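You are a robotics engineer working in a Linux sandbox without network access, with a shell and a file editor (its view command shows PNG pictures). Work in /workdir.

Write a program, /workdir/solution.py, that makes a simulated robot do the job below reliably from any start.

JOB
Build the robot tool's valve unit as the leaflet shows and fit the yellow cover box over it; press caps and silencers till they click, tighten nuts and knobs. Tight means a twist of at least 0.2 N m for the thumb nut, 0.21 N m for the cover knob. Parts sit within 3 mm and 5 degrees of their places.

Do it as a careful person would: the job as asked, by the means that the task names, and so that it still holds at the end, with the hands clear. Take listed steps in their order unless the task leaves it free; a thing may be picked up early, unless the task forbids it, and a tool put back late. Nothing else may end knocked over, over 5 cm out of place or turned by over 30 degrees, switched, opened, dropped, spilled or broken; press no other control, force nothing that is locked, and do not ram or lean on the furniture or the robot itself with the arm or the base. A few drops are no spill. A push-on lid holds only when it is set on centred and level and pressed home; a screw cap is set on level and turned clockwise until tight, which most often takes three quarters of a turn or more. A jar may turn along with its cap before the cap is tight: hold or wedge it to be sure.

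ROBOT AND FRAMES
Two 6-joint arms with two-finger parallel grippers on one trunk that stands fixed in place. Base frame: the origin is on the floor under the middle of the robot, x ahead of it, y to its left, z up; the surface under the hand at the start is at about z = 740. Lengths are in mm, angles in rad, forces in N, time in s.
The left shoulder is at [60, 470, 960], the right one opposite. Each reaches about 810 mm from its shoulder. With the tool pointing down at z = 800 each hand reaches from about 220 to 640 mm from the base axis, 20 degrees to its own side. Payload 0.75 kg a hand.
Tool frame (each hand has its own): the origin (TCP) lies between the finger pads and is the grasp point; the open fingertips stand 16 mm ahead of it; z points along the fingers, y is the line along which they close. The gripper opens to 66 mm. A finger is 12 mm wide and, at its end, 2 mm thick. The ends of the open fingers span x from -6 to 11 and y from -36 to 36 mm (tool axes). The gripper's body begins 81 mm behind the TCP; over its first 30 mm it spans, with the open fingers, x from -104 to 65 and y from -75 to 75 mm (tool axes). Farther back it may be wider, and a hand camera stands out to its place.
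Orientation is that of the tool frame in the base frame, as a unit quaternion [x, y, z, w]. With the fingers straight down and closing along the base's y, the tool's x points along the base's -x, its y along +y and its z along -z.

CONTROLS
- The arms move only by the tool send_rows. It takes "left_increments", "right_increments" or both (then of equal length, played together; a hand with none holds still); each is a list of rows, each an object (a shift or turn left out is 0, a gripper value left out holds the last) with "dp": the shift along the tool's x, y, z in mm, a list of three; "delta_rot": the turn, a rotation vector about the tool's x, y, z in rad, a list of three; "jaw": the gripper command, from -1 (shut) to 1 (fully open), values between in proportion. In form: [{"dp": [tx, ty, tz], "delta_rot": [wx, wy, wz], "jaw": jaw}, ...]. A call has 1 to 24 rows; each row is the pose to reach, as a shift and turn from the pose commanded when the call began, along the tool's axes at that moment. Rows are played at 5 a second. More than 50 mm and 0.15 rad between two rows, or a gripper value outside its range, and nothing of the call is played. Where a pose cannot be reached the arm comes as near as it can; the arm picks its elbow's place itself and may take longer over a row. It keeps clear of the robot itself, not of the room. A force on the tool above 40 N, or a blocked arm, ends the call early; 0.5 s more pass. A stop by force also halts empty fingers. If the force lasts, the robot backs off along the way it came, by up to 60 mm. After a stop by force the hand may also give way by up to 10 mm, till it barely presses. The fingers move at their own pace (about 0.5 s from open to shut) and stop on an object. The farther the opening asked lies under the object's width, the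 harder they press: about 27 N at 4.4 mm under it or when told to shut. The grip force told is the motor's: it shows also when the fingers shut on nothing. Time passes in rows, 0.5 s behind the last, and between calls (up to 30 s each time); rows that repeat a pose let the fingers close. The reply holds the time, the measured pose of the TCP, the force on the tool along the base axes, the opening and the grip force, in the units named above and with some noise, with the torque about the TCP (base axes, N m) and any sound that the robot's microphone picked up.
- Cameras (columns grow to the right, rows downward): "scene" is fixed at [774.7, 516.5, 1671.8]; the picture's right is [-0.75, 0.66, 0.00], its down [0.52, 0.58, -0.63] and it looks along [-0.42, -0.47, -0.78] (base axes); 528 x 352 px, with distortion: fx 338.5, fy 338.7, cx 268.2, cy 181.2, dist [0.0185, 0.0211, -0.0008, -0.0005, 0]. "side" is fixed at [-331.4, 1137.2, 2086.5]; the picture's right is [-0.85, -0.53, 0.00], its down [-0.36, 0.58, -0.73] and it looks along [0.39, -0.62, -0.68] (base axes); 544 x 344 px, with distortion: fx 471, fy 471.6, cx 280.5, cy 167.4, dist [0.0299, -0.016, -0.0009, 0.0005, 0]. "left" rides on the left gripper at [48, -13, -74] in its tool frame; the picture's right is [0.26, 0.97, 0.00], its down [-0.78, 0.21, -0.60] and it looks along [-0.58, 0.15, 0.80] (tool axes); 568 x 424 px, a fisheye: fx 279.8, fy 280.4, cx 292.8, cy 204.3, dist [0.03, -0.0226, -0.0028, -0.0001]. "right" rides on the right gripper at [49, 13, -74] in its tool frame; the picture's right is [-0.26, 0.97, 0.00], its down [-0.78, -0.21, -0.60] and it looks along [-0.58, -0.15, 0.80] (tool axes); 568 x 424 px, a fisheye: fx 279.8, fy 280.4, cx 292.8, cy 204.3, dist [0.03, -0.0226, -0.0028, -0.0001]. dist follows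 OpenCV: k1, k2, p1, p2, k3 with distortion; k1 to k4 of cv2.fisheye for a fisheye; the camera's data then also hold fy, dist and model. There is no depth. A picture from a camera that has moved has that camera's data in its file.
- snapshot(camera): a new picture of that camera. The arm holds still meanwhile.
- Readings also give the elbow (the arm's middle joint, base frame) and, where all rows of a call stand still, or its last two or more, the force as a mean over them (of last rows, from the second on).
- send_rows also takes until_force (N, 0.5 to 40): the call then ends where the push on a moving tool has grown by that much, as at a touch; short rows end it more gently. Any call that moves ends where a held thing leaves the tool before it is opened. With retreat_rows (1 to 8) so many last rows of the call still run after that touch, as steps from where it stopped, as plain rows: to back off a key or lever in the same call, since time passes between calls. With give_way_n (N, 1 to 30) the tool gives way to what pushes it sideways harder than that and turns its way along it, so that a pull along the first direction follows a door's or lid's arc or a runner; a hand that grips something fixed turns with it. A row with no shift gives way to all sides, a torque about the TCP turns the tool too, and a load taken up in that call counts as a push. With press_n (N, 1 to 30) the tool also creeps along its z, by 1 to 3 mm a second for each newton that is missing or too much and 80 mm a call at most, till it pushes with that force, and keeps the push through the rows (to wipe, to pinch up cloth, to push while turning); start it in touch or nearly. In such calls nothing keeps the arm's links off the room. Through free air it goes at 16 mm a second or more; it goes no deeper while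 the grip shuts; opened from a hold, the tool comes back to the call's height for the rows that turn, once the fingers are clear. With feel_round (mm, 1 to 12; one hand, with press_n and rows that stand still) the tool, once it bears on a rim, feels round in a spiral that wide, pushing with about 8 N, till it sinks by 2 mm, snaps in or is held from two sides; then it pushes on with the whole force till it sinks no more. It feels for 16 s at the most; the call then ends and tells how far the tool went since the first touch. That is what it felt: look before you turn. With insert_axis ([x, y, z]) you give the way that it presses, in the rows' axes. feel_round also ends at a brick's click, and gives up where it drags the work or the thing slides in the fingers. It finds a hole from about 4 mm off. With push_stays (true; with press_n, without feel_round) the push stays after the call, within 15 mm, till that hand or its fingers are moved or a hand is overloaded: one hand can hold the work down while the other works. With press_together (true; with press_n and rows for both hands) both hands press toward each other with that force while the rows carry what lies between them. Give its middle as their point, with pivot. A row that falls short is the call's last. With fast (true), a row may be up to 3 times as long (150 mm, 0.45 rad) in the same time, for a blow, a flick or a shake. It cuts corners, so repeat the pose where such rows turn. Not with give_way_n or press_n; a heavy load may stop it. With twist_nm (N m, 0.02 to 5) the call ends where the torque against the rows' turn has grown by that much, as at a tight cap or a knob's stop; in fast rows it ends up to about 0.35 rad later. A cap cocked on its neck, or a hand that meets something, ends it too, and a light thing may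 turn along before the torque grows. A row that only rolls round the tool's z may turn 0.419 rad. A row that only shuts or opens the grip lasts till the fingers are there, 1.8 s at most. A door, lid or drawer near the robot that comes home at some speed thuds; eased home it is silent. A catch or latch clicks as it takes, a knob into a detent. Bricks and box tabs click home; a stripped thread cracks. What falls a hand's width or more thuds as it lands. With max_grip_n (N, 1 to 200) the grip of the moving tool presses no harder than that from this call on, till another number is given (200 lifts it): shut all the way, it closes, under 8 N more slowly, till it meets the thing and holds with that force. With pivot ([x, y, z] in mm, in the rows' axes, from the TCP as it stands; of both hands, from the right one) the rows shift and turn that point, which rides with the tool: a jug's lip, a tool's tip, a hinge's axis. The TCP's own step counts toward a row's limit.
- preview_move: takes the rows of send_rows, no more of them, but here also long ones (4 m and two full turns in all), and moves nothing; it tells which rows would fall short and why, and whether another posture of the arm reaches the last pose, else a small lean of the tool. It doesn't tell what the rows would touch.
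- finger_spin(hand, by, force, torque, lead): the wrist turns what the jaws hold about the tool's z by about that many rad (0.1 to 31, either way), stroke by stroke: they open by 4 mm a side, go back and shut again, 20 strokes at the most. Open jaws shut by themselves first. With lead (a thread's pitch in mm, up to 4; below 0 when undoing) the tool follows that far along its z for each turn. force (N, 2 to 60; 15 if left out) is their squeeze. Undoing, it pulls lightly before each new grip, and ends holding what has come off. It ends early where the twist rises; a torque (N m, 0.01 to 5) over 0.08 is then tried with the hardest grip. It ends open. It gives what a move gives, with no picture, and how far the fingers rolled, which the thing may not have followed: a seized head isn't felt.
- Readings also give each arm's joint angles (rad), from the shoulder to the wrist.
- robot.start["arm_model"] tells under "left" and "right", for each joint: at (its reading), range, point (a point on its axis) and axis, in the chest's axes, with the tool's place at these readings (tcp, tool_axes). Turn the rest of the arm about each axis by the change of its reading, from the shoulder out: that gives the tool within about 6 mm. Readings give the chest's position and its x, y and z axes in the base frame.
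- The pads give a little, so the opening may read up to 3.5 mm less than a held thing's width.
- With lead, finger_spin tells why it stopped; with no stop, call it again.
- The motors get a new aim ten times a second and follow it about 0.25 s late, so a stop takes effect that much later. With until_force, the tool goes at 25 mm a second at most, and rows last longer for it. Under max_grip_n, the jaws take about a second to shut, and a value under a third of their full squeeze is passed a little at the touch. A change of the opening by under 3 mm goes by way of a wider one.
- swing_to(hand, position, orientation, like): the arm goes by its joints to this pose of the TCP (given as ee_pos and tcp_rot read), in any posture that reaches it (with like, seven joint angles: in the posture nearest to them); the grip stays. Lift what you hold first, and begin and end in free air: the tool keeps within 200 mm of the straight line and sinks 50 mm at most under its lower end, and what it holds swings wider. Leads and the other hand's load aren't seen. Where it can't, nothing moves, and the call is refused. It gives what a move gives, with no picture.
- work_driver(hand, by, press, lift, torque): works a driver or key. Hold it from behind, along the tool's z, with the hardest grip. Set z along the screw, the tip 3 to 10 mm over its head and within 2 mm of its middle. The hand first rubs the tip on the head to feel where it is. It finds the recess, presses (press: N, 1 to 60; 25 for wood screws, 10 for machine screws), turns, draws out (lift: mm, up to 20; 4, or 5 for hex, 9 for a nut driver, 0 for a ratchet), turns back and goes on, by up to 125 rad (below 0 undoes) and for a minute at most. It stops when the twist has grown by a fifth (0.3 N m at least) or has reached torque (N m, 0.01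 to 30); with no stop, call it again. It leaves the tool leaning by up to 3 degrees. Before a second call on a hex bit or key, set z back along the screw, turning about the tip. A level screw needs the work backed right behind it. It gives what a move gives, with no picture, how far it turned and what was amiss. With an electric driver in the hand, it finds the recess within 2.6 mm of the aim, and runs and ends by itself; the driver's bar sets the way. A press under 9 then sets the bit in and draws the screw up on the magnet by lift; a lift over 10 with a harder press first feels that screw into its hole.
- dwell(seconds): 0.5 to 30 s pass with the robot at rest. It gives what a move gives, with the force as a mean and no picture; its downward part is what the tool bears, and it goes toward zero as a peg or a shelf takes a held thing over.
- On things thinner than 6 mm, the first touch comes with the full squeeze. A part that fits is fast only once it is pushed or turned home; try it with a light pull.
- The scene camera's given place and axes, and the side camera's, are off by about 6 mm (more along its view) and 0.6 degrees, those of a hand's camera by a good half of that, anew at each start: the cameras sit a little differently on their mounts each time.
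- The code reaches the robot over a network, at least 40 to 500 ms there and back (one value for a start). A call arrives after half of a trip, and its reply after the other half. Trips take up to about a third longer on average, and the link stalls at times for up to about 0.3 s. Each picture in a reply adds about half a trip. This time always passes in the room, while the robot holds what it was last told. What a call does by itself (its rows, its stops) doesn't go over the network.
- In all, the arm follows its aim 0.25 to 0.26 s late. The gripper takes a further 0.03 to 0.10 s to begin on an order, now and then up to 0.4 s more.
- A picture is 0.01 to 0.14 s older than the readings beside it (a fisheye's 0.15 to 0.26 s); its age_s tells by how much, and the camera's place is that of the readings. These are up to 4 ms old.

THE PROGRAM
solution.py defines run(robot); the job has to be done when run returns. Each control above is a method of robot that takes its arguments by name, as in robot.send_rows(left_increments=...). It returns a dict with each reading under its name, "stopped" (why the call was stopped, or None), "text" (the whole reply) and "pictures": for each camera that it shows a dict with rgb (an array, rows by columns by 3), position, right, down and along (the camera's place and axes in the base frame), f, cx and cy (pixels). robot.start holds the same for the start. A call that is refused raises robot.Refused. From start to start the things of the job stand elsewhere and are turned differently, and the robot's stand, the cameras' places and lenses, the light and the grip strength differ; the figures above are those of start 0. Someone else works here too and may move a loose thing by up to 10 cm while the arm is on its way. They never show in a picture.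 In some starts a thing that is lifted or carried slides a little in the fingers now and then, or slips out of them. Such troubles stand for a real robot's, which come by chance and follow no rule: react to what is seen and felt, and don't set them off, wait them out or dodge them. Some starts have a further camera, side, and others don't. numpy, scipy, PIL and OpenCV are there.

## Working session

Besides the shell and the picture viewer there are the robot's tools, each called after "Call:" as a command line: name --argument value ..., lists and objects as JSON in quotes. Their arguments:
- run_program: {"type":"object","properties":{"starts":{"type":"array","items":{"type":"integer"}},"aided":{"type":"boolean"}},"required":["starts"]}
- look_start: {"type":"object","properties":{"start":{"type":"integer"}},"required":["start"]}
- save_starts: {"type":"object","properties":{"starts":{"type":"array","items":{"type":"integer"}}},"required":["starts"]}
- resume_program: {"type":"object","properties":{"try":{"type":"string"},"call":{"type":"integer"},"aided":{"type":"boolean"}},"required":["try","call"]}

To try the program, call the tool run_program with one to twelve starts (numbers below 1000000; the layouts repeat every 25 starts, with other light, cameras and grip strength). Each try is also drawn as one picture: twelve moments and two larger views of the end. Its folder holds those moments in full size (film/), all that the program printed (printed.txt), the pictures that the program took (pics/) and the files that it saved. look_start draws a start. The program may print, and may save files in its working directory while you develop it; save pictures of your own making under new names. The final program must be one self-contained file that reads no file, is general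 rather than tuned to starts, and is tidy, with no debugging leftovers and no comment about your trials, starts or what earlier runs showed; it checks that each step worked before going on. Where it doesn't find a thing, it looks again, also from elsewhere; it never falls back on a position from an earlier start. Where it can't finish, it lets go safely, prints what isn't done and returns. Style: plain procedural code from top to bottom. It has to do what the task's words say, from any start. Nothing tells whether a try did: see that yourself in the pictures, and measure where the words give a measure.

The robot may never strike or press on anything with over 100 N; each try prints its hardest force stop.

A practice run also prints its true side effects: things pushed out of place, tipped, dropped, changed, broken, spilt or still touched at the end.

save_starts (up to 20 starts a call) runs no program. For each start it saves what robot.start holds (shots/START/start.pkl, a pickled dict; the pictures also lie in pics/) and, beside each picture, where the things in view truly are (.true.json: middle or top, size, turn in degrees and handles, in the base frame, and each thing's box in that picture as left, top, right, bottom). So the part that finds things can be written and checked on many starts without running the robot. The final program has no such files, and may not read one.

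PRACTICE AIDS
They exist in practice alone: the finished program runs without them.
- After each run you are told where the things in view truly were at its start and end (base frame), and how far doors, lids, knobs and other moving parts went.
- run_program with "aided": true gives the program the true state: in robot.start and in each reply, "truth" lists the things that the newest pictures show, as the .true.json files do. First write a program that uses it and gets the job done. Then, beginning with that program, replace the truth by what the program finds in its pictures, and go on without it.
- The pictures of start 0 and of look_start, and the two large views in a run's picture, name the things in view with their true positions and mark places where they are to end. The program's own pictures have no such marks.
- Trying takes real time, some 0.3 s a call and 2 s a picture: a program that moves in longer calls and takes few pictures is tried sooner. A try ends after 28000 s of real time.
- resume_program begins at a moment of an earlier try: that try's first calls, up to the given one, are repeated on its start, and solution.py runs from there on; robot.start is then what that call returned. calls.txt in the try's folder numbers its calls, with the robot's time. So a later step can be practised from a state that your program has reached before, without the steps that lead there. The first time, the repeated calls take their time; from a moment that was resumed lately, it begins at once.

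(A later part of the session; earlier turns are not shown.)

```bash
cd /workdir; cat src/i_handle.py src/j_run.py
```

```text
# ------------------------------------------------------------------ seeing from close by

def fit_part(job, view, part, prior, reach, frame):
    around = [own_fingers(job, view)] + scene_of(job, part)
    found = fit_roughly(view, part["kind"]["model"], frame, around, part["kind"]["middle"], prior, reach)
    say("   fit", part["kind"]["name"], "%.2f" % found["share"], found["count"], gaps(inverse(prior["frame"]) @ found["pose"] @ inverse(frame) @ prior["frame"]) / UNITS, np.sqrt(np.diag(found["doubt"])) / UNITS)  # DEV
    trace_fit(view, part["kind"]["model"], found["pose"], around)  # DEV
    return found


def sight_part(job, view, part):
    """Measures a loose part anew; returns whether it is there."""
    kind, prior = part["kind"], resting_leeway(part, 6, 1.2, 6 * DEG)
    starts = [part["pose"] @ spin(Z, turn * DEG) for turn in ((0, 18, -18, 36) if kind is KNOB else (0,))]
    found = max((fit_part(job, view, part, prior, reach, start) for start in starts for reach in (6, 24)), key=lambda each: each["share"])
    say("   fit", kind["name"], "%.2f" % found["share"], "best")  # DEV
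    expect(job, view, scene_of(job, part))
    backing = support([view], kind["model"], found["pose"])
    say("   support %.2f" % (backing["total"] / (backing["area"] + 1)), backing["area"])  # DEV
    if found["share"] < 0.28 or backing["total"] < 0.3 * backing["area"]:
        return False
    part["pose"] = found["pose"]
    return True


def sight_held(job, view, arm):
    """Measures how a part sits in the hand, in a picture of either hand's camera."""
    part, own = arm["held"], view["hand"] == arm["hand"]
    tool = own_fingers(job, view)[1] if own else tool_of(arm)
    prior = leeway(tool @ pose(PAD), (1.0, 0.7, 1.2) if own else 3, np.array([1.2, 3, 1.2]) * DEG)
    found = fit_part(job, view, part, prior, 12, tool @ part["as_taken"])
    if found["share"] < 0.6 or found["strayed"] > 4:
        prior = leeway(tool @ pose(PAD), (5, 1.0, 5) if own else 6, np.array([2, 12, 2]) * DEG)
        slid = fit_part(job, view, part, prior, 36, tool @ part["as_taken"])
        if slid["share"] > found["share"] + 0.05:
            found, part["as_taken"] = slid, inverse(tool) @ slid["pose"]
    if found["share"] > 0.4:
        part["in_hand"] = inverse(tool) @ found["pose"]
    part["pose"] = tool @ part["in_hand"]


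def fixture_shift(job, view):
    """By what this very picture shows the fixture to be off."""
    around = [own_fingers(job, view)] + scene_of(job)[1:]
    prior = leeway(pose(view["pose"][:3, 3]), 2.5, 0.3 * DEG)
    found = fit_roughly(view, FIXTURE, job["fixture"], around, (0, 0, DECK), prior, 12)
    say("   fixture", "%.2f" % found["share"], found["count"], gaps(inverse(prior["frame"]) @ found["pose"] @ inverse(job["fixture"]) @ prior["frame"]) / UNITS, np.sqrt(np.diag(found["doubt"])) / UNITS)  # DEV
    trace_fit(view, FIXTURE, found["pose"], around)  # DEV
    return found["pose"] @ inverse(job["fixture"]) if found["share"] > 0.45 and found["count"] > 60 else np.eye(4)


def sits_right(job, view, part):
    """Whether a part that was let go is in its place; where it is not, notes its pose."""
    shift = fixture_shift(job, view)
    seat = shift @ part["pose"]
    prior = leeway(pose(carry(seat, part["kind"]["middle"])), 4, 5 * DEG)
    found = fit_part(job, view, part, prior, 24, seat)
    off = gaps(inverse(prior["frame"]) @ found["pose"] @ inverse(seat) @ prior["frame"])
    sure = np.maximum(abs(off) - np.sqrt(np.diag(found["doubt"])), 0)
    if found["share"] > 0.45 and length(sure[:3]) < 2.5 and length(sure[3:5] if part["kind"]["round"] else sure[3:]) < 4 * DEG:
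        return True
    part["pose"] = inverse(shift) @ found["pose"]
    return False


# ------------------------------------------------------------------ taking a part

def come_down(job, arm, goal, height, tolerance, opening=None):
    """Down to a height above a pose, again and again till it is right above it."""
    end = shifted(goal, Z * height)
    for _ in range(5):
        top = shifted(end, Z * max((tool_of(arm) - end)[2, 3], 4))
        play(job, arm, straight(tool_of(arm), top, 10) + [top] * 2 + straight(top, end, 10), opening)
        if length((tool_of(arm) - end)[:2, 3]) < tolerance and abs((tool_of(arm) - end)[2, 3]) < 2:
            break


def lower(job, arm, goal, pace, push):
    """Straight down from right above the goal, to end there with a push."""
    path = straight(shifted(goal, Z * (tool_of(arm) - goal)[2, 3]), goal, pace)
    play(job, arm, path + [goal] * 2, push=[0] * len(path) + [push] * 2)


def rise(job, arm, height):
    goal = within_reach(arm, shifted(tool_of(arm), Z * height), 0.01)
    play(job, arm, straight(tool_of(arm), goal, 12))


def let_go(job, arm, opening, height):
    arm["held"] = None
    set_fingers(job, arm, opening)
    rise(job, arm, height)


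def forget(job, part):
    job["parts"] = [each for each in job["parts"] if each is not part]


def fitted(job, kind):
    return [part for part in job["parts"] if part["kind"] is kind and part["placed"]]


def viewpoint(arm, kind, frame, tool):
    """The pose above a grip from which the camera sees the whole part."""
    behind = carry(inverse(tool) @ frame, kind["corners"])[:, 0].max()
    hover = shifted(tool, Z * rise_for(kind, frame, tool))
    return within_reach(arm, shifted(hover, (unit(tool[:3, 0] * (1, 1, 0)) + Z) * max(behind - 45, 0)), 0.02)


def pick(job, move):
    """Takes a part; returns whether the hand holds it.

    A part that does not show where it was is struck from the job, unless a search has just confirmed it there: glare can hide it.
    """
    arm, part = move["arm"], move["part"]
    kind, planned, confirmed = part["kind"], part["pose"], part.pop("confirmed", False)
    if not travel(job, arm, viewpoint(arm, kind, planned, planned @ move["grip"]), OPEN):
        return False
    if not sight_part(job, look(job, arm), part) and not confirmed:
        forget(job, part)
        return False
    change = gaps(inverse(planned) @ part["pose"])
    tool = part["pose"] @ move["grip"]
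    if length(change[:3]) > 9 or length(change[3:]) > 12 * DEG or slack(dict(arm, held=part), tool) < -0.005:
        return False
    come_down(job, arm, tool, rise_for(kind, part["pose"], tool) - 14, 1.6, move["opening"])
    play(job, arm, straight(shifted(tool, Z * (tool_of(arm) - tool)[2, 3]), tool, 7))
    if length((tool_of(arm) - tool)[:3, 3]) > 1.8:
        play(job, arm, [tool], push=0)
    off = gaps(pose(-PAD) @ inverse(tool_of(arm)) @ tool @ pose(PAD))
    set_fingers(job, arm, 0)
    if not -4.5 < arm["width"] - move["width"] < 3:
        let_go(job, arm, move["opening"], 45)
        forget(job, part)
        return False
    in_hand = pose(PAD + off[:3] * (1, 0, 1), Y * off[4]) @ pose(-PAD) @ inverse(move["grip"])
    arm["held"] = part
    part.update(in_hand=in_hand, as_taken=in_hand, width=arm["width"])
    rise(job, arm, 30)
    return True


# ------------------------------------------------------------------ fitting a part

PROBES = ((0, 0), (0, 0), (1.2, 1.2), (-1.2, -1.2), (1.2, -1.2), (-1.2, 1.2))


def height_over(arm, seat):
    return (tool_of(arm) @ arm["held"]["in_hand"] - seat)[2, 3]


def aim_at_seat(job, move, eye):
    """Looks at the held part and the fixture; returns the seat as that picture shows it."""
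    view = look(job, eye)
    sight_held(job, view, move["arm"])
    return fixture_shift(job, view) @ move["seat"]


def rub_in(job, arm, seat, goal, radii):
    """Rubs the held part round on what it has stuck on, in a widening spiral, for it to drop in."""
    centre = shifted(goal, Z * ((tool_of(arm) - goal)[2, 3] - 2))
    path = [shifted(turned(centre, Z * 0.4 * DEG * radius * np.sin(1.5 * k), seat[:3, 3]), radius * np.array([np.cos(0.6 * k), np.sin(0.6 * k), 0]))
            for k, radius in enumerate(np.linspace(*radii, 21))]
    play(job, arm, path + [centre] * 2, push=3)


def push_in(job, arm, seat, goal):
    """Lowers the held part from right above its seat all the way; returns whether it got there, or clicked if it should."""
    kind, job["clicked"] = arm["held"]["kind"], False
    lower(job, arm, shifted(goal, Z * (kind["entry"] - 6) * (kind["entry"] > 12)), 3, 4)
    say("   left", (tool_of(arm) - goal)[:3, 3])  # DEV
    for radii in ((1, 3), (3, 5)):
        if not job["clicked"] and kind["entry"] + 4 > height_over(arm, seat) > kind["entry"] - 3:
            rub_in(job, arm, seat, goal, radii)
            say("   left", (tool_of(arm) - goal)[:3, 3])  # DEV
    if not job["clicked"] and 2 < height_over(arm, seat) < kind["entry"] - 2.5:
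        lower(job, arm, goal, 5, 4)
        say("   left", (tool_of(arm) - goal)[:3, 3])  # DEV
    if kind["fixing"] == "set":
        return height_over(arm, seat) < 3
    for force in (12, 22):
        if not job["clicked"] and height_over(arm, seat) < kind["entry"] - 2.5:
            play(job, arm, [goal] * 3, push=force)
            say("   left", (tool_of(arm) - goal)[:3, 3])  # DEV
    play(job, arm, [tool_of(arm)], push=4)
    return job["clicked"]


def seat_part(job, move):
    """Brings the held part into its seat, aiming anew where it sticks; returns whether it went in."""
    arm, part = move["arm"], move["part"]
    kind = part["kind"]
    for probe in PROBES:
        above = shifted(move["seat"] @ inverse(part["in_hand"]), Z * (kind["entry"] + 11))
        if play(job, arm, straight(tool_of(arm), above, 8))["short"]:
            return False
        seat = aim_at_seat(job, move, arm)
        goal = shifted(seat @ inverse(part["in_hand"]), (*probe, 0))
        if slack(arm, np.array([goal, shifted(goal, Z * kind["entry"])])).min() < 0:
            return False
        come_down(job, arm, goal, kind["entry"] + 2.5, 1.0)
        if start_thread(job, move, seat, goal) if kind["fixing"] == "screw" else push_in(job, arm, seat, goal):
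            return True
    return False


# ------------------------------------------------------------------ screwing

TWIST = 0.27  # N m
LAST_STROKES = 1.2  # rad; longer ones would roll the fingers off a tight nut


def is_fast(job, arm):
    """Whether what the fingers hold withstands a light pull: the force grows, and the hand hardly rises."""
    start = tool_of(arm)
    reply = play(job, arm, [shifted(start, Z * 3)] * 3, push=-9)
    pull = -reply[arm["hand"] + "_contact_force"][2]
    say("   pulled up by %.1f" % (tool_of(arm) - start)[2, 3], "with %.0f" % pull)  # DEV
    return arm["width"] > 5 and (bool(reply["stopped"]) or pull - (tool_of(arm) - start)[2, 3] > 6)


def stroke(job, arm, start, axis, angle):
    """Turns the hand clockwise about a screw's axis; returns how far it got and whether the screw withstood it.

    It does where the twist stops the hand, or where the fingers, at their hardest grip, roll along it.
    """
    angles = np.linspace(0, angle, int(angle / 0.12) + 2)
    path = [turned(start, -Z * each, axis) for each in angles]
    off, width = tool_of(arm) - start, arm["width"]
    twisted = "torque grew" in play(job, arm, path[1:], push=3, twist_nm=TWIST)["text"]
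    reached = np.argmin([length(turn_of(inverse(step) @ tool_of(arm))) for step in path])
    rolled = length((tool_of(arm) - path[reached] - off)[:2, 3])
    say("   rolled %.1f" % rolled, "narrower %.1f" % (width - arm["width"]), twisted)  # DEV
    return angles[reached], twisted or rolled > 3.3 * max(angle, 1) or arm["width"] < width - 2.5


def turn_back(job, arm, start, axis, angle):
    angles = np.linspace(angle, 0, int(angle / 0.36) + 2)
    play(job, arm, [shifted(turned(start, -Z * each, axis), Z * 4) for each in angles], fast=True)


def start_thread(job, move, seat, goal):
    """Sets the held part on its post and gives it a first turn; returns whether it has taken the thread."""
    arm, part, axis = move["arm"], move["part"], seat[:3, 3]
    lower(job, arm, shifted(goal, Z * (part["kind"]["entry"] - 3)), 3, 4)
    say("   left", (tool_of(arm) - goal)[:3, 3])  # DEV
    height = height_over(arm, seat)
    start = shifted(seat @ inverse(part["in_hand"]), Z * height)
    arm["held"] = None  # the fingers may roll on a part that is fast
    angle, _ = stroke(job, arm, start, axis, move["stroke"])
    if not is_fast(job, arm):
        arm["held"] = part
        set_fingers(job, arm, 0)
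        turn_back(job, arm, shifted(start, Z * 4), axis, angle)
        return False
    part.update(move=dict(move, seat=seat), top=min(height, part["kind"]["entry"]), angle=angle,
                sunk=part["kind"]["thread"][1] * angle / (2 * np.pi), tight=False)
    play(job, arm, [tool_of(arm)], push=0)
    return True


def screw_down(job, part):
    """Screws a started part on by strokes till it has twice withstood the hand.

    The first nut stops short of that, since one tight nut alone would lever the bar up.
    """
    move, (depth, pitch) = part["move"], part["kind"]["thread"]
    arm, axis, stops, missed = move["arm"], move["seat"][:3, 3], 0, 0
    limit = depth - 0.8 if part["kind"] is NUT and len(fitted(job, NUT)) == 1 else max(part["sunk"], depth) + 1.8
    while stops < 2 and missed < 3 and part["sunk"] < limit - 0.05:
        start = shifted(move["seat"] @ move["grip"], Z * (part["top"] - min(part["sunk"], depth) - 1.5 * missed))
        set_fingers(job, arm, move["release"])
        turn_back(job, arm, start, axis, part["angle"])
        come_down(job, arm, start, 0, 1.5)
        set_fingers(job, arm, 0)
        if abs(arm["width"] - part["width"]) > 3.5:
            part["angle"], missed = 0, missed + 1
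            continue
        loose = (min(limit, depth - 0.45) - part["sunk"]) / pitch * 2 * np.pi
        part["angle"], withstood = stroke(job, arm, start, axis, min(move["stroke"], max(loose, LAST_STROKES)))
        early = part["sunk"] < depth - 0.7
        part["sunk"] += max(pitch * part["angle"] / (2 * np.pi), 0.5 if withstood and early else 0.04)
        stops += withstood and not early
        say("   stroke %.2f" % part["angle"], withstood, "sunk %.1f" % part["sunk"], "height %.1f" % (tool_of(arm) - move["seat"] @ move["grip"])[2, 3])  # DEV
    part["tight"] = stops == 2 or stops == 1 and part["sunk"] > depth + 1


def tighten(job, part):
    """Goes back to a part that sits on its thread and tightens it; returns whether it is tight."""
    move = part["move"]
    if travel(job, move["arm"], shifted(move["seat"] @ move["grip"], Z * 35), move["release"]):
        come_down(job, move["arm"], move["seat"] @ move["grip"], 18, 2)
        part["angle"] = 0
        screw_down(job, part)
        let_go(job, move["arm"], move["release"], 35)
    return part["tight"]


# ------------------------------------------------------------------ the cover

def watch(job, arm):
    """Brings the free hand's camera to where it sees the fixture under the cover; returns whether it got there."""
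    eye, middle = job[other_hand(arm["hand"])], carry(job["fixture"], (12, 0, 70))
    goals = np.array([aimed_at(eye, middle, distance, bearing(eye, middle) + yaw * DEG, tilt * DEG, 0.35)
                      for yaw in (0, 15, -15, 30, -30, 50, -50) for tilt in (45, 35, 55) for distance in (340, 380, 300, 430)])
    goals = goals[slack(eye, goals) > 0.08]
    goals = goals[hand_room(eye, heights_for(job, eye), goals, OPEN) == MARGINS[-1]]
    return any(travel(job, eye, goal, OPEN) for goal in goals[:4])


def seat_cover(job, move):
    """Lowers the cover over the unit as the other hand's camera shows them; returns whether it got there."""
    arm, part = move["arm"], move["part"]
    sight_held(job, look(job, arm), arm)
    eye = job[other_hand(arm["hand"])] if watch(job, arm) else arm
    for probe in PROBES:
        for _ in range(5):
            seat = aim_at_seat(job, move, eye)
            miss = (carry(part["pose"], COVER["corners"]) - carry(seat, COVER["corners"]))[:, :2]
            say("   miss %.1f" % abs(miss).max(), "height %.1f" % height_over(arm, seat))  # DEV
            goal = shifted(seat @ inverse(part["in_hand"]), (*probe, 0))
            settled = height_over(arm, seat) < 30 and abs(miss).max() < 2.5
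            come_down(job, arm, goal, 21, 0.7)
            if settled:
                break
        lower(job, arm, goal, 3, 5)
        seat = aim_at_seat(job, move, eye)
        gap = (carry(part["pose"], COVER["corners"]) - carry(seat, COVER["corners"]))[:, 2].max()
        say("   height %.1f" % height_over(arm, seat), "gap %.1f" % gap)  # DEV
        if gap < 2.2:
            return True
        rise(job, arm, 26 - height_over(arm, seat))
    return False


# ------------------------------------------------------------------ whole moves, and what may go wrong in them

def put(job, move):
    """Sets the held part down where the move ends; returns whether the hand is rid of it."""
    arm, part = move["arm"], move["part"]
    kind, goal = part["kind"], move["seat"] @ inverse(part["in_hand"])
    if not np.isfinite(move["cost"]) or not travel(job, arm, shifted(goal, Z * (kind["approach"] if move["final"] else 26))):
        return False
    if move["final"]:
        part["placed"] = seat_cover(job, move) if kind is COVER else seat_part(job, move)
        if not part["placed"]:
            rise(job, arm, kind["approach"] - height_over(arm, move["seat"]))
            return False
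        if kind["fixing"] == "screw":
            screw_down(job, part)
    else:
        sight_held(job, look(job, arm), arm)
        goal = move["seat"] @ inverse(part["in_hand"])
        come_down(job, arm, goal, 5, 3)
        lower(job, arm, goal, 3, 4)
    part.update(pose=move["seat"], uneven=perched(kind, move["seat"]))
    let_go(job, arm, move["release"], rise_for(kind, part["pose"], goal))
    if move["final"] and kind["fixing"] == "click":
        part["placed"] = job["clicked"]
    if move["final"] and kind["fixing"] == "set":
        eye = job[other_hand(arm["hand"])]
        part["placed"] = sits_right(job, look(job, eye if kind is COVER and not eye["parked"] else arm), part)
    return True


def put_back(job, move):
    """Takes whatever the fingers still hold, however it hangs, back to where it came from, and lowers it till it touches."""
    arm, taken = move["arm"], move["origin"] @ move["grip"]
    move["part"]["width"] = 0
    set_fingers(job, arm, 0)
    move["part"]["width"] = arm["width"]
    if arm["width"] > 3:
        travel(job, arm, within_reach(arm, shifted(taken, Z * 60)))
        play(job, arm, straight(tool_of(arm), shifted(tool_of(arm), Z * (taken - tool_of(arm))[2, 3]), 5), until_force=12)
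        arm["held"] = None
        set_fingers(job, arm, move["opening"])


def accept_seated(job, part, seat):
    """Counts a part that is found in its seat as fitted; one that is found on its post is screwed down."""
    kind, place = part["kind"], job["fixture"] @ seat
    off = max(inverse(place) @ part["pose"] @ kind["turns"], key=np.trace)
    askew = angle_between(off[:3, 2], Z) if kind["round"] else length(turn_of(off))
    if kind["fixing"] != "screw":
        part["placed"] = length(off[:3, 3]) < 2 and askew < 3 * DEG
    elif length(off[:2, 3]) < 2.5 and off[2, 3] < kind["entry"] + 2 and askew < 8 * DEG:
        move = plan_move(job, part, seat, regrips=False)
        part.update(move=move, width=move["width"], top=kind["entry"], sunk=max(kind["entry"] - off[2, 3] - 2, 0),
                    tight=False, placed=np.isfinite(move["cost"]))
        if part["placed"]:
            tighten(job, part)
    if part["placed"]:
        part["pose"] = place


def search(job, kind, seat, place=None):
    """Looks for a missing part round the place where it was last, and then all over the table."""
    say("   LOST", kind["name"], place)  # DEV
    part = None if place is None else find_fallen(job, views_round(job, place, 330), kind, job["fixture"] @ seat)
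    for turn in (0.4, -0.3):
        part = part or find_fallen(job, survey_again(job, turn), kind, job["fixture"] @ seat)
    if part:
        part["confirmed"] = place is not None and length(middle_of(part) - place) < 5
        accept_seated(job, part, seat)


def make_move(job, move, seat):
    """Takes a part and sets it down; where it does not go in, it is set aside, and where it is lost, it is looked for."""
    arm, part = move["arm"], move["part"]
    trace_move(move)  # DEV
    with contextlib.suppress(Slipped):
        if pick(job, move) and not put(job, move):
            say("   set aside")  # DEV
            put(job, plan_move(job, part, seat, aside=True))
    if arm["held"]:
        say("   SLIPPED or stuck")  # DEV
        with contextlib.suppress(Slipped):
            put_back(job, move)
        part["pose"] = tool_of(arm) @ part["in_hand"]
        let_go(job, arm, arm["opening"], 60)
        forget(job, part)
    if not any(each is part for each in job["parts"]):
        search(job, part["kind"], seat, np.append(middle_of(part)[:2], TABLE_Z + part["kind"]["middle"][2]))


def install(job, kind, seat):
    """Brings a part of a kind to a seat, by way of the table where it needs a new grip; returns whether it is fitted."""
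    count, looked_again = len(fitted(job, kind)), False
    for _ in range(12):
        move = best_move(job, kind, seat)
        if move:
            make_move(job, move, seat)
        elif looked_again:
            return False
        else:
            looked_again = True
            for part in [part for part in job["parts"] if part["kind"] is kind and not part["placed"]]:
                forget(job, part)
                search(job, kind, seat, middle_of(part))
            if missing(job, kind):
                search(job, kind, seat)
        if len(fitted(job, kind)) > count:
            return True
    return False

# ------------------------------------------------------------------ the job

def explore(job):
    """Calibrates the arms and finds everything on the table; returns whether both hands have seen the fixture."""
    views = []
    for hand in HANDS:
        views += calibration_tour(job, job[hand]) + survey_tour(job, job[hand])
    if min(len(job[hand]["sights"]) for hand in HANDS) < 3:
        views += survey_again(job, 0.4)
    if min(len(job[hand]["sights"]) for hand in HANDS) < 3:
        return False
    find_fittings(job, placed_anew(job, views))
    for kinds in FAMILIES:
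        find_parts(job, views, kinds)
    for kind in STEPS:
        for _ in range(missing(job, kind)):
            search(job, kind, kind["seats"][0])
    trace_parts(job)  # DEV
    return True


def clear_way(job, kind):
    """Sets later parts aside where this step would leave them out of reach, trying again where a move fails."""
    cleared = []
    for _ in range(8):
        move = clearing_move(job, kind, cleared)
        if move is None:
            break
        make_move(job, move, move["part"]["kind"]["seats"][0])
        if move["part"]["pose"] is move["seat"]:
            cleared.append(move["part"])


def do_step(job, kind):
    """Fits all parts of a kind; returns whether they are in their seats, and tight if they should be."""
    clear_way(job, kind)
    for seat in kind["seats"][len(fitted(job, kind)):]:
        checkpoint(job)  # DEV
        if not install(job, kind, seat):
            return False
    return kind["fixing"] != "screw" or all(part["tight"] or tighten(job, part) or tighten(job, part) for part in fitted(job, kind))


def run(robot):
    guess = guess_fixture(robot.start["pictures"].values())
    fixture = pose((*guess[:2], TABLE_Z))
    job = dict(robot=robot, fixture_guess=guess, fixture=fixture, parts=[], clicked=False, others=[(ROBOT_BASE, np.eye(4)), (UNEXPLORED, fixture)],
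               **{hand: new_arm(robot.start, hand) for hand in HANDS})
    left = list(STEPS)
    try:
        if explore(job):
            while left and do_step(job, left[0]):
                left.pop(0)
        for hand in HANDS:
            travel(job, job[hand], PARKED[hand], OPEN)
    except robot.Refused as refusal:
        print("The robot refused a move:", refusal)
    print("Not done: " + ", ".join(kind["name"] for kind in left) if left else "The valve unit is built and covered.")
```

```bash
cd /workdir; cat src/h_find.py src/z_dev.py; cat runs/030_start601/trace.txt | head -50; cat runs/030_start601/printed.txt | head
```

```text
# ------------------------------------------------------------------ finding things by their colours

GRAIN, FLOOR_STEP, SINK = 3, 4.0, 0.02


def expect(job, view, scene):
    """Notes in a view, at a coarse grain, the depth and paint of the robot and of the things already known."""
    arm, other = job[view["hand"]], job[other_hand(view["hand"])]
    pixels = np.moveaxis(np.mgrid[0:view["rgb"].shape[1]:GRAIN, 0:view["rgb"].shape[0]:GRAIN], 0, -1)
    view["ways"] = np.float32(rays(view, pixels))
    robot = [own_fingers(job, view)] + whole_arm(arm, view["joints"])[:2] + whole_arm(other, view["other_joints"])
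    depth, paint, _ = trace(view, robot, view["ways"].reshape(-1, 3))
    hidden = np.isfinite(depth).reshape(pixels.shape[:2]) | ~in_picture(view, pixels)
    view["depth"] = np.where(cv2.dilate(np.uint8(hidden), np.ones((3, 3), np.uint8)), np.float32(0), np.float32(np.inf))
    view["paint"] = np.uint8(paint).reshape(hidden.shape)
    expect_also(view, scene)


def prepared(job, views):
    for view in views:
        expect(job, view, scene_of(job))
    return views


def in_front(view, model, frame):
    """The coarse pixels in which a thing would hide what is expected, with its depth and paint there."""
    corners = unit(carry(frame, np.concatenate([piece["corners"] for piece in model])) - view["pose"][:3, 3])
    middle = unit(corners.mean(0))
    near = np.nonzero(view["ways"] @ np.float32(middle) > (corners @ middle).min() - 0.001)
    depth, paint, _ = trace(view, [(model, frame)], view["ways"][near])
    nearer = depth < view["depth"][near]
    return (near[0][nearer], near[1][nearer]), depth[nearer], paint[nearer]


def expect_also(view, scene):
    for model, frame in scene:
        pixels, depth, paint = in_front(view, model, frame)
        view["depth"][pixels], view["paint"][pixels] = depth, OTHER if model is LEAFLET else paint


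def support(views, model, frame):
    """How much the pictures speak for a thing at a pose, and how many pixels of it they show."""
    total = area = 0.0
    for view in views:
        pixels, _, paint = in_front(view, model, frame)
        cells = view["cell"][GRAIN * pixels[1], GRAIN * pixels[0]]
        total += GRAIN ** 2 * (ODDS[cells, paint] - ODDS[cells, view["paint"][pixels]]).sum()
        area += GRAIN ** 2 * len(paint)
    return dict(total=total, area=area)


def sample(view, points):
    """For points in the room: their colour cells, the odds of what was expected there, and how many pixels a square mm takes."""
    pixels, out = project(view, points), points - view["pose"][:3, 3]
    coarse = tuple(np.clip(pixels[..., k] / GRAIN + 0.5, 0, view["depth"].shape[k] - 1).astype(int) for k in (0, 1))
    square, cells = np.einsum("...i,...i", out, out), cells_at(view, pixels)
    return cells, ODDS[cells, view["paint"][coarse]], (square < (view["depth"][coarse] + 3) ** 2) * view["focal"][0] ** 2 / square


def evidence(views, surface, frames):
    """A quick estimate of the support for each of several poses that lie close together."""
    normals = surface["normals"] @ frames[0, :3, :3].T
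    paints = np.where((surface["paints"] == METAL) & (normals[:, 2] < 0.6), MIRROR, surface["paints"])
    total = np.zeros(len(frames))
    for view in views:
        facing = (normals * unit(view["pose"][:3, 3] - carry(frames[0], surface["points"]))).sum(1)
        front = facing > 0.05
        cells, expected, scale = sample(view, surface["points"][front] @ frames[:, :3, :3].transpose(0, 2, 1) + frames[:, None, :3, 3])
        total += (scale * (ODDS[cells, paints[front]] - expected)) @ (surface["areas"] * facing)[front]
    return total


def ground_of(job):
    """The height of what a falling thing would land on, for every square mm."""
    heights = height_map([(model, frame) for model, frame in scene_of(job) if model is not ROBOT_BASE])[0]
    return TABLE_Z + cv2.erode(heights, np.ones((5, 5), np.uint8)) / 4


def ground_under(ground, points):
    return ground[tuple(np.clip(points[..., k] - MAP_LOW[k] + 0.5, 0, MAP_SHAPE[k] - 1).astype(int) for k in (0, 1))]


def laid(ground, surface, frames):
    """The poses raised or lowered till the surface touches the ground."""
    points = surface["points"] @ frames[:, :3, :3].transpose(0, 2, 1) + frames[:, None, :3, 3]
    return frames - np.multiply.outer((points[..., 2] - ground_under(ground, points)).min(1), np.outer((0, 0, 1, 0), (0, 0, 0, 1)))


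def climb(views, surface, frame, steps, axes=(Z,), ground=None):
    """Shifts a pose and turns it about some axes, by ever finer steps, to where the evidence is best. On a ground it tends to lie low."""
    centre = surface["points"].mean(0)
    reach = np.linalg.norm(surface["points"] - centre, axis=1).max()
    moves = np.array([(x, y, 0, 0, 0, 0) for x in (0, -1, 1) for y in (0, -1, 1)] + [(0, 0, 0, *(sign * axis / reach)) for axis in axes for sign in (1, -1)])
    for step in steps:
        for _ in range(16):
            frames = np.array([shifted(turned(frame, move[3:], carry(frame, centre)), move[:3]) for move in moves * step])
            frames = frames if ground is None else laid(ground, surface, frames)
            merits, lift = evidence(views, surface, frames), frames[:, 2] @ np.append(centre, 1)
            best = np.argmax(merits - SINK * abs(merits[0]) * (lift - lift[0]))
            frame = frames[best]
            if best == 0:
                break
    return frame


def likely_poses(views, kind, rest, count, ground=None):
    """The poses on the table, or on a ground above it, at which all pictures show a kind's paints instead of what was expected."""
    low, high = views[0]["span"]
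    grid = np.moveaxis(np.mgrid[low[0]:high[0]:FLOOR_STEP, low[1]:high[1]:FLOOR_STEP], 0, -1)
    shown = kind["skin"]["areas"] * np.maximum(kind["skin"]["normals"] @ rest[2, :3] + 0.15, 0)
    middle = np.average(carry(rest, kind["skin"]["points"]), 0, shown)
    points = np.dstack([grid, middle[2] + (np.full(grid.shape[:2], TABLE_Z) if ground is None else ground_under(ground, grid))])
    odds = ODDS[:, np.bincount(kind["skin"]["paints"], shown, OTHER + 1) > 0.25 * shown.sum()].max(1)
    total, area = np.zeros((2,) + grid.shape[:2], np.float32)
    for view in views:
        near = np.linalg.norm(grid - view["pose"][:2, 3], axis=-1) < 420
        cells, expected, scale = sample(view, points[near])
        total[near] += scale * (odds[cells] - expected)
        area[near] += scale
    half = np.sqrt(3 * np.average((carry(rest, kind["skin"]["points"]) - middle) ** 2, 0, shown))[:2]
    steps = 1 if kind["round"] and rest[2, 2] > 0.9 else int(max(12, 2.5 * half.max() / half.min()))
    reach = int(length(half) / FLOOR_STEP) + 1
    around = np.moveaxis(np.mgrid[-reach:reach + 1, -reach:reach + 1], 0, -1) * FLOOR_STEP
    prints = [np.clip((half - abs(around @ turn[:2, :2])) / FLOOR_STEP + 0.5, 0, 1).prod(-1)
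              for turn in about(2, np.arange(steps) * np.pi / steps)]
    merits = np.array([cv2.filter2D(total / (area + 0.3), -1, each / each.sum(), borderType=cv2.BORDER_CONSTANT) for each in prints])
    merit, frames = merits.max(0), []
    while len(frames) < count and merit.max() > 0.25:
        cell = np.unravel_index(np.argmax(merit), merit.shape)
        yaw = np.argmax(merits[:, cell[0], cell[1]]) * np.pi / steps
        frames.append(pose(points[cell], Z * yaw) @ pose(-middle) @ rest)
        merit[(abs((grid - grid[cell]) @ about(2, yaw)[:2, :2]) < half + 10).all(-1)] = 0
    return frames


def showing(views, kind, frame):
    """The few views that show most of a part."""
    areas = np.array([sample(view, carry(frame, kind["skin"]["points"][::5]))[2].mean() for view in views])
    return [views[k] for k in np.argsort(-areas)[:6] if areas[k] > 0.15 * areas.max()]


def upward(surface, frame):
    return {key: values[surface["normals"] @ frame[2, :3] > 0.4] for key, values in surface.items()}


def settled(views, kind, frame):
    """The best pose near a likely one, tried at all turns and both ways round."""
    views, turning = showing(views, kind, frame), len(kind["turns"]) < 24 or frame[2, 2] < 0.9
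    if frame[2, 2] < 0.9:
        top = upward(kind["skin"], frame)
        middle = carry(frame, top["points"].mean(0))
        frames = np.array([shifted(turned(frame, Z * yaw * DEG, middle), (x, y, 0))
                           for yaw in range(0, 360, 15) for x in (0, -6, 6) for y in (0, -6, 6)])
        frame = frames[np.argmax(evidence(views, top, frames))]
    tries = [climb(views, kind["skin"], frame, (3, 1.5, 0.7), (Z,) if turning else ())]
    if len(kind["turns"]) == 1 and frame[2, 2] > 0.9:
        flipped = turned(tries[0], Z * np.pi, carry(tries[0], kind["middle"]))
        tries += [flipped, climb(views, kind["skin"], flipped, (3, 1.5, 0.7))]
        tries.append(turned(tries[2], Z * np.pi, carry(tries[2], kind["middle"])))
    tries = [dict(support(views, kind["model"], frame), pose=frame) for frame in tries]
    return dict(max(tries, key=lambda each: each["total"]), kind=kind, views=views, uneven=False, placed=False,
                tries=tries,  # DEV
                )


def middle_of(part):
    return carry(part["pose"], part["kind"]["middle"])


def resting_leeway(part, shift, rise, turn):
    """How a part may be off as it rests: it keeps its height and tilt unless it lies on something."""
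    kind, frame = part["kind"], part["pose"]
    tilt, rise = (0.4 * DEG, rise) if not part["uneven"] else (4 * DEG, 3)
    turning = len(kind["turns"]) < 24 or frame[2, 2] < 0.9
    return leeway(pose(middle_of(part)), (shift, shift, rise), (tilt, tilt, turn if turning else 0.001))


def polished(job, views, part):
    """A part with its pose made finer by the edges that several views show, the share of them that were found, and each view's fit."""
    frame, prior = part["pose"], resting_leeway(part, 5, 0.1, 8 * DEG)
    fits = [fit(view, part["kind"]["model"], frame, [own_fingers(job, view)] + scene_of(job), prior, (7, 3.5, 2)) for view in views]
    weights, pull = np.diag(prior["spread"] ** -2.0), np.zeros(6)
    for found in fits:
        if found["share"] > 0.55:
            weight = np.linalg.inv(found["doubt"] + np.diag([0.7] * 3 + [0.3 * DEG] * 3) ** 2)
            weights, pull = weights + weight, pull + weight @ gaps(inverse(prior["frame"]) @ found["pose"] @ inverse(frame) @ prior["frame"])
    change = np.linalg.solve(weights, pull) * (1 if part["uneven"] else np.array([1, 1, 0, 0, 0, 1]))
    return dict(part, pose=shifted(turned(frame, change[3:], prior["frame"][:3, 3]), change[:3]), fits=fits,
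                share=np.average([found["share"] for found in fits], weights=[found["edge_count"] + 0.1 for found in fits]))


def missing(job, kind):
    return len(kind["seats"]) - sum(part["kind"] is kind for part in job["parts"])


def worth(find):
    """A find's support, less where its edges do not show, as with a shadow."""
    return find["total"] * min(find.get("share", 1) / 0.65, 1) ** 2


def convincing(find):
    return worth(find) > 0.5 * find["area"] + 30


def add_part(job, find):
    job["parts"].append({key: find[key] for key in ("kind", "pose", "uneven", "placed")})
    job["parts"][-1].update(total=find["total"], area=find["area"], rivals="share %.2f" % find["share"])  # DEV
    return job["parts"][-1]


def find_parts(job, views, kinds):
    """Adds the missing parts of these kinds to the job, the best seen first; each explains away its own pixels."""
    finds = [settled(views, kind, frame) for kind in kinds if missing(job, kind) for rest in kind["rests"]
             for frame in likely_poses(views, kind, rest, sum(missing(job, each) for each in kinds) + 2)]
    while finds := [find for find in finds if missing(job, find["kind"]) and convincing(find)]:
        best = max(finds, key=worth)
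        if "share" not in best:
            best.update(polished(job, best["views"][:4], best))
            continue
        found = [(best["kind"]["model"], add_part(job, best)["pose"])]
        if best["kind"] is BAR and not any(model is BAR_REST for model, _ in job["others"]):
            job["others"].append((BAR_REST, best["pose"]))
            found.append(job["others"][-1])
        for view in views:
            expect_also(view, found)
        finds = [find for find in finds if length(middle_of(find) - middle_of(best)) > 16]
        for find in finds:
            if length(middle_of(find) - middle_of(best)) < 250:
                find.update(support(find["views"], find["kind"]["model"], find["pose"]))


def fallen_finds(views, ground, kind):
    """Rough finds of a part that may lie on anything in any way, the best first and one for each place."""
    finds = []
    for rest in [np.eye(4)] + kind["lying"]:
        for frame in likely_poses(views, kind, rest, 3, ground):
            near = showing(views, kind, frame)
            frame = climb(near, kind["skin"], frame, (3, 1.5), (X, Y, Z), ground)
            finds.append(dict(support(near, kind["model"], frame), kind=kind, pose=frame, placed=False))
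    finds = sorted((find for find in finds if find["total"] > 0.3 * find["area"] + 15), key=worth, reverse=True)
    return [find for rank, find in enumerate(finds) if all(length(middle_of(find) - middle_of(each)) > 30 for each in finds[:rank])]


def fallen_pose(job, views, ground, rough, seat):
    """How a roughly found part lies, from close views: flat on one of its sides, leaning on something, or on the seat it was meant for."""
    kind, middle, guesses = rough["kind"], middle_of(rough), []
    rugged = np.ptp(ground_under(ground, 1.2 * (carry(rough["pose"], kind["skin"]["points"]) - middle) + middle)) > 2
    for rest in [np.eye(4)] + kind["lying"]:
        yaws = np.arange(0, 360, 360 if len(kind["turns"]) == 24 and abs(rest[2, 2]) > 0.9 else 12) * DEG
        tries = [climb(views, kind["skin"], pose(middle, Z * yaw) @ pose(-carry(rest, kind["middle"])) @ rest,
                       (3, 1.5, 0.7) if kind["round"] else (4, 2), (), ground) for yaw in yaws]
        merits = np.array([evidence(views, kind["skin"], each[None])[0] for each in tries])
        for _ in range(min(len(yaws), 2 + kind["round"])):
            best = np.argmax(merits)
            merits[np.cos(yaws - yaws[best]) > 0.5] = -np.inf
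            guesses.append((climb(views, kind["skin"], tries[best], (3, 1.5, 0.7), (Z,), ground), False))
            if rugged:
                guesses.append((climb(views, kind["skin"], guesses[-1][0], (3, 1.5, 0.7), (X, Y, Z), ground), True))
    if length((middle - seat[:3, 3])[:2]) < 25:
        guesses += [(shifted(seat, Z * height), True) for height in np.linspace(0, kind["entry"], 3)]
    finds = [polished(job, views, dict(kind=kind, pose=frame, uneven=uneven, placed=False)) for frame, uneven in guesses]
    for find in finds:
        backing = [support([view], kind["model"], found["pose"]) for view, found in zip(views, find["fits"])]
        find.update({key: sum(each[key] for each in backing) for key in ("total", "area")})
        edges = (0.4 + find["share"]) * (1 + sum(found["count"] for found in find["fits"])) ** 0.3
        find["merit"] = find["total"] * edges * (1 - 0.03 * find["uneven"] + 0.01 * find["pose"][2, 2])
    fallen_pose.finds = finds  # DEV
    return max(finds, key=lambda each: each["merit"])


def find_fallen(job, views, kind, seat):
    """Looks closely at what may be a missing part in these views; returns the part, added to the job, or None."""
    ground = ground_of(job)
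    for rough in fallen_finds(prepared(job, views), ground, kind)[:3] if views else []:
        say("   rough", middle_of(rough), "mean %.1f" % (rough["total"] / rough["area"]), rough["area"])  # DEV
        job["parts"].append(rough)
        close = views_round(job, middle_of(rough), 130 + np.ptp(kind["corners"], axis=0).max())
        job["parts"].pop()
        found = fallen_pose(job, prepared(job, close) or showing(views, kind, rough["pose"]), ground, rough, seat)
        say("   close", middle_of(found), "tilt %.0f" % (angle_between(found["pose"][:3, 2], Z) / DEG), "mean %.1f" % (found["total"] / found["area"]), "share %.2f" % found["share"], found["uneven"])  # DEV
        if convincing(found):
            return add_part(job, found)
    return None


def find_fittings(job, views):
    """Finds the edge of the robot's own base, the white rack beside the fixture and the leaflet behind it."""
    fits = [fit(view, ROBOT_BASE[:1], np.eye(4), [own_fingers(job, view)], leeway(np.eye(4), (8, 0.01, 0.01), 1e-4), (14, 7, 3, 2))
            for view in views if view["pose"][0, 3] < 290]
    job["others"] = [(ROBOT_BASE, pose(X * np.median([each["pose"][0, 3] for each in fits if each["share"] > 0.6 and each["count"] > 30] or [0])))]
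    say("base", job["others"][0][1][0, 3])  # DEV
    prepared(job, views)
    for model, offset, spacing in ((RACK, (93.5, 300, 0), 7), (LEAFLET, (265, -20, 0), 16)):
        found = climb(views, upward(skin(model, spacing), np.eye(4)), job["fixture"] @ pose(offset), (24, 12, 6, 3, 1.5))
        say("fitting", gaps(inverse(job["fixture"]) @ found)[[0, 1, 5]] / [1, 1, DEG])  # DEV
        job["others"].append((model, found))
        for view in views:
            expect_also(view, job["others"][-1:])


FAMILIES = ((COVER,), (BAR,), (BLOCK, VALVE), (NUT, SILENCER, CAP), (COIL, KNOB))
import os,pickle,time,sys
_log=None; UNITS=np.array([1,1,1,DEG,DEG,DEG]); _t0=time.time()
def say(*a):
    global _log
    if _log is None: _log=open('trace.txt','w'); np.set_printoptions(precision=2,suppress=True,linewidth=200)
    print(*a,file=_log,flush=True)
def extra(r):
    keys=('time_s','left_','right_','chest','left joints','right joints','stops so far')
    return ' | '.join(l for l in r['text'].split('\n') if l.strip() and not l.startswith(keys) and l!=r['stopped'])
def trace_call(job,arm,reply,options,rows):
    job['calls']=job.get('calls',0)+1; h=arm['hand']; T=tool_of(arm); goal=arm.get('goal',T)
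    names=[sys._getframe(k).f_code.co_name for k in (4,3,2)]
    say('  #%d t=%.0f %s'%(job['calls'],reply['time_s'],h[0]),'%2d'%rows,'/'.join(n for n in names if n not in('play','go'))[-24:],T[:3,3].round(1),'off',(T[:3,3]-goal[:3,3]).round(1),'%.1f deg'%(length(turn_of(inverse(goal)@T))/DEG),'F',np.round(reply[h+'_contact_force']),'Tz',reply[h+'_wrist_torque'][2],'w',reply[h+'_width'],'g',reply[h+'_finger_force'],options or '',reply['stopped'] or '',extra(reply))
    job.setdefault('log',[]).append((job['calls'],h,arm['joints'],arm['command'],joints_for(arm,goal),arm.get('side'),reply[h+'_contact_force'],reply[h+'_wrist_torque']))
def trace_picture(job,arm,picture,view):
    job['calls']=job.get('calls',0)+1; n=job['npic']=job.get('npic',-1)+1; view['n']=n
    os.makedirs('v',exist_ok=True)
    pickle.dump(dict(picture=picture,joints=view['joints'],hand=arm['hand'],width=arm['width'],pose=view['pose'],job=strip(job,('sights','log'))),open('v/%03d.pkl'%n,'wb'))
    say('  #%d picture %d %s'%(job['calls'],n,arm['hand']))
MODELS=dict(ROBOT_BASE=ROBOT_BASE,RACK=RACK,LEAFLET=LEAFLET,BAR_REST=BAR_REST,UNEXPLORED=UNEXPLORED)
def strip(x,drop=()):
    if isinstance(x,dict): return {k:(v['name'] if k=='kind' else [([n for n in MODELS if MODELS[n] is m][0],f) for m,f in v] if k=='others' else strip(v,drop)) for k,v in x.items() if k not in('robot','model','edges','view','views','tries','move')+drop}
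    if isinstance(x,list): return [strip(v,drop) for v in x]
    return x
def unstrip(j,robot=None):
    j['robot']=robot; j['others']=[(MODELS[n],f) for n,f in j['others']]
    for p in j['parts']: p['kind']=[k for k in STEPS if k['name']==p['kind']][0]; p.setdefault('uneven',False)
    for h in HANDS:
        if j[h]['held']: j[h]['held']=[p for p in j['parts'] if np.allclose(p['pose'],j[h]['held']['pose'])][0]
    return j
def checkpoint(job):
    os.makedirs('c',exist_ok=True); pickle.dump(strip(job),open('c/%d.pkl'%job['calls'],'wb'))
    say('CHECKPOINT',job['calls'],'cpu %.0f real %.0f'%(time.process_time(),time.time()-_t0))
def trace_move(m):
    p=m['part']; g=m['grip']
    say('== plan',p['kind']['name'],m['arm']['hand'],'cost %.1f'%m['cost'],'final' if m['final'] else 'REGRIP','w',m['width'],'tilt %.0f>%.0f'%tuple(angle_between((F@g)[:3,2],-Z)/DEG for F in(p['pose'],m['seat'])),p['pose'][:3,3].round(),m['seat'][:3,3].round(),m['opening'],m['release'],'stroke %.0f'%(m['stroke']/DEG))
def trace_parts(job):
    say('fixture',job['fixture'][:2,3],turn_of(job['fixture'])[2]/DEG)
    U=np.r_[[DEG]*6,1,1,1,[DEG]*3,1,1,1,DEG,DEG]
    for h in HANDS: say(h,job[h]['errors']/U)
    for p in job['parts']: say('part %-15s'%p['kind']['name'],carry(p['pose'],p['kind']['middle']).round(1),'yaw %.0f'%(np.arctan2(p['pose'][1,0],p['pose'][0,0])/DEG),'LYING' if p['pose'][2,2]<.9 else '','mean %.2f area %.0f'%(p['total']/p['area'],p['area']),p['rivals'])
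    say('parts',len(job['parts']))
def trace_fit(view,model,frame,around):
    if 'n' not in view: return
    if 'im' not in view: view['im']=view['rgb'].copy()
    e=outline(view,model,frame,around,3.0)
    for u in np.round(project(view,carry(frame,e['points']))).astype(int): view['im'][u[1],u[0]]=(255,0,255)
    cv2.imwrite('v/%03d.png'%view['n'],view['im'][:,:,::-1])
TRUE_NAMES={'air valve':VALVE,'exhaust silencer':SILENCER,'blanking block':BLOCK,'clamp bar':BAR,'thumb nut':NUT,'solenoid coil':COIL,'coil cap':CAP,'yellow cover':COVER,'cover knob':KNOB}
def truth_parts(th):
    out=[]
    for t in th:
        k=TRUE_NAMES[t['name']]; F=pose((*t['centre'][:2],740),Z*(t['yaw']+90)*DEG)
        out.append(dict(kind=k,pose=F@(k['rests'][0] if t['tilt']<30 else k['rests'][-1]),placed=False,uneven=False,truth=t))
    return out
def resume(robot,run,call):
    job=unstrip(pickle.load(open('/workdir/runs/%s/c/%d.pkl'%(run,call),'rb')),robot); job['log']=[]
    for h in HANDS:
        if int(run[:3])<18: job[h]['unsure']=20
    return job
time_s: 74.8
left_ee_pos: [288.8, 508.6, 1011.0]
left_tcp_rot: [0.013, 0.999, 0.038, -0.009]
left_contact_force: [-2.8, -0.5, -0.9]
left_mean force: [-3.09, -0.26, -0.78]
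left_wrist_torque: [-0.02, 0.07, 0.0]
left_width: 66.3
left_finger_force: 0.0
left_joint angles: [-0.101, -0.401, 0.0, 2.136, -0.077, 1.417, -0.115]
left_elbow: [-2.5, 463.2, 1259.6]
right_ee_pos: [357.7, -2.4, 1020.8]
right_tcp_rot: [0.189, 0.979, 0.048, -0.059]
right_contact_force: [7.6, 10.2, 8.6]
right_mean force: [7.45, 11.12, 9.48]
right_wrist_torque: [0.18, -0.2, -0.06]
right_width: 66.0
right_finger_force: 0.1
right_joint angles: [0.951, 1.012, 0.0, 0.037, 0.166, 2.049, 1.412]
right_elbow: [224.6, -234.8, 1068.7]
chest position: [-0.0, 0.1, 960.0]
chest axes: [[1.0, 0.0, 0.0], [0.0, 1.0, 0.0], [0.0, 0.0, 1.0]]
  #57 t=76 r 22 run/travel [ 378.9  -17.1 1018.6] off [ 88.9 482.9   8.6] 27.2 deg F [3. 5. 2.] Tz -0.02 w 66.0 g 0.1   right hand out of reach, approached as far as the arm can: row 1 (row 1: joint 3 at its end (1 is at the shoulder); short by 12.0 mm and 0.017 rad)
  #58 t=78 r  0 travel/send [ 377.4  -19.3 1024.5] off [ 87.4 480.7  14.5] 27.3 deg F [ 8. 12. 10.] Tz -0.08 w 66.0 g 0.1 ELBOW [0.909, 0.998, 0.0, 0.035, 0.166, 2.079, 1.374]  
  #59 t=83 r 21 run/travel [ 576.9 -469.5 1066.6] off [286.9  30.5  56.6] 4.9 deg F [14.  0.  7.] Tz -0.08 w 66.0 g 0.1  stopped in row 21 (right hand): the force on the tool passed its limit at 40 N (the readings are from after the stop); the commanded pose is now the measured one 
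  #60 t=84 r  0 travel/send [ 575.4 -467.6 1072.9] off [285.4  32.4  62.9] 4.9 deg F [5. 0. 7.] Tz -0.01 w 66.0 g 0.0 ELBOW [-0.026, 0.86, 0.0, 0.136, 0.108, 2.176, 0.014]  
  #61 t=89 r 16 run/travel [ 289.4 -500.3 1010. ] off [-0.6 -0.3 -0. ] 0.2 deg F [ 9. -0.  3.] Tz 0.01 w 66.0 g 0.1   
True
```

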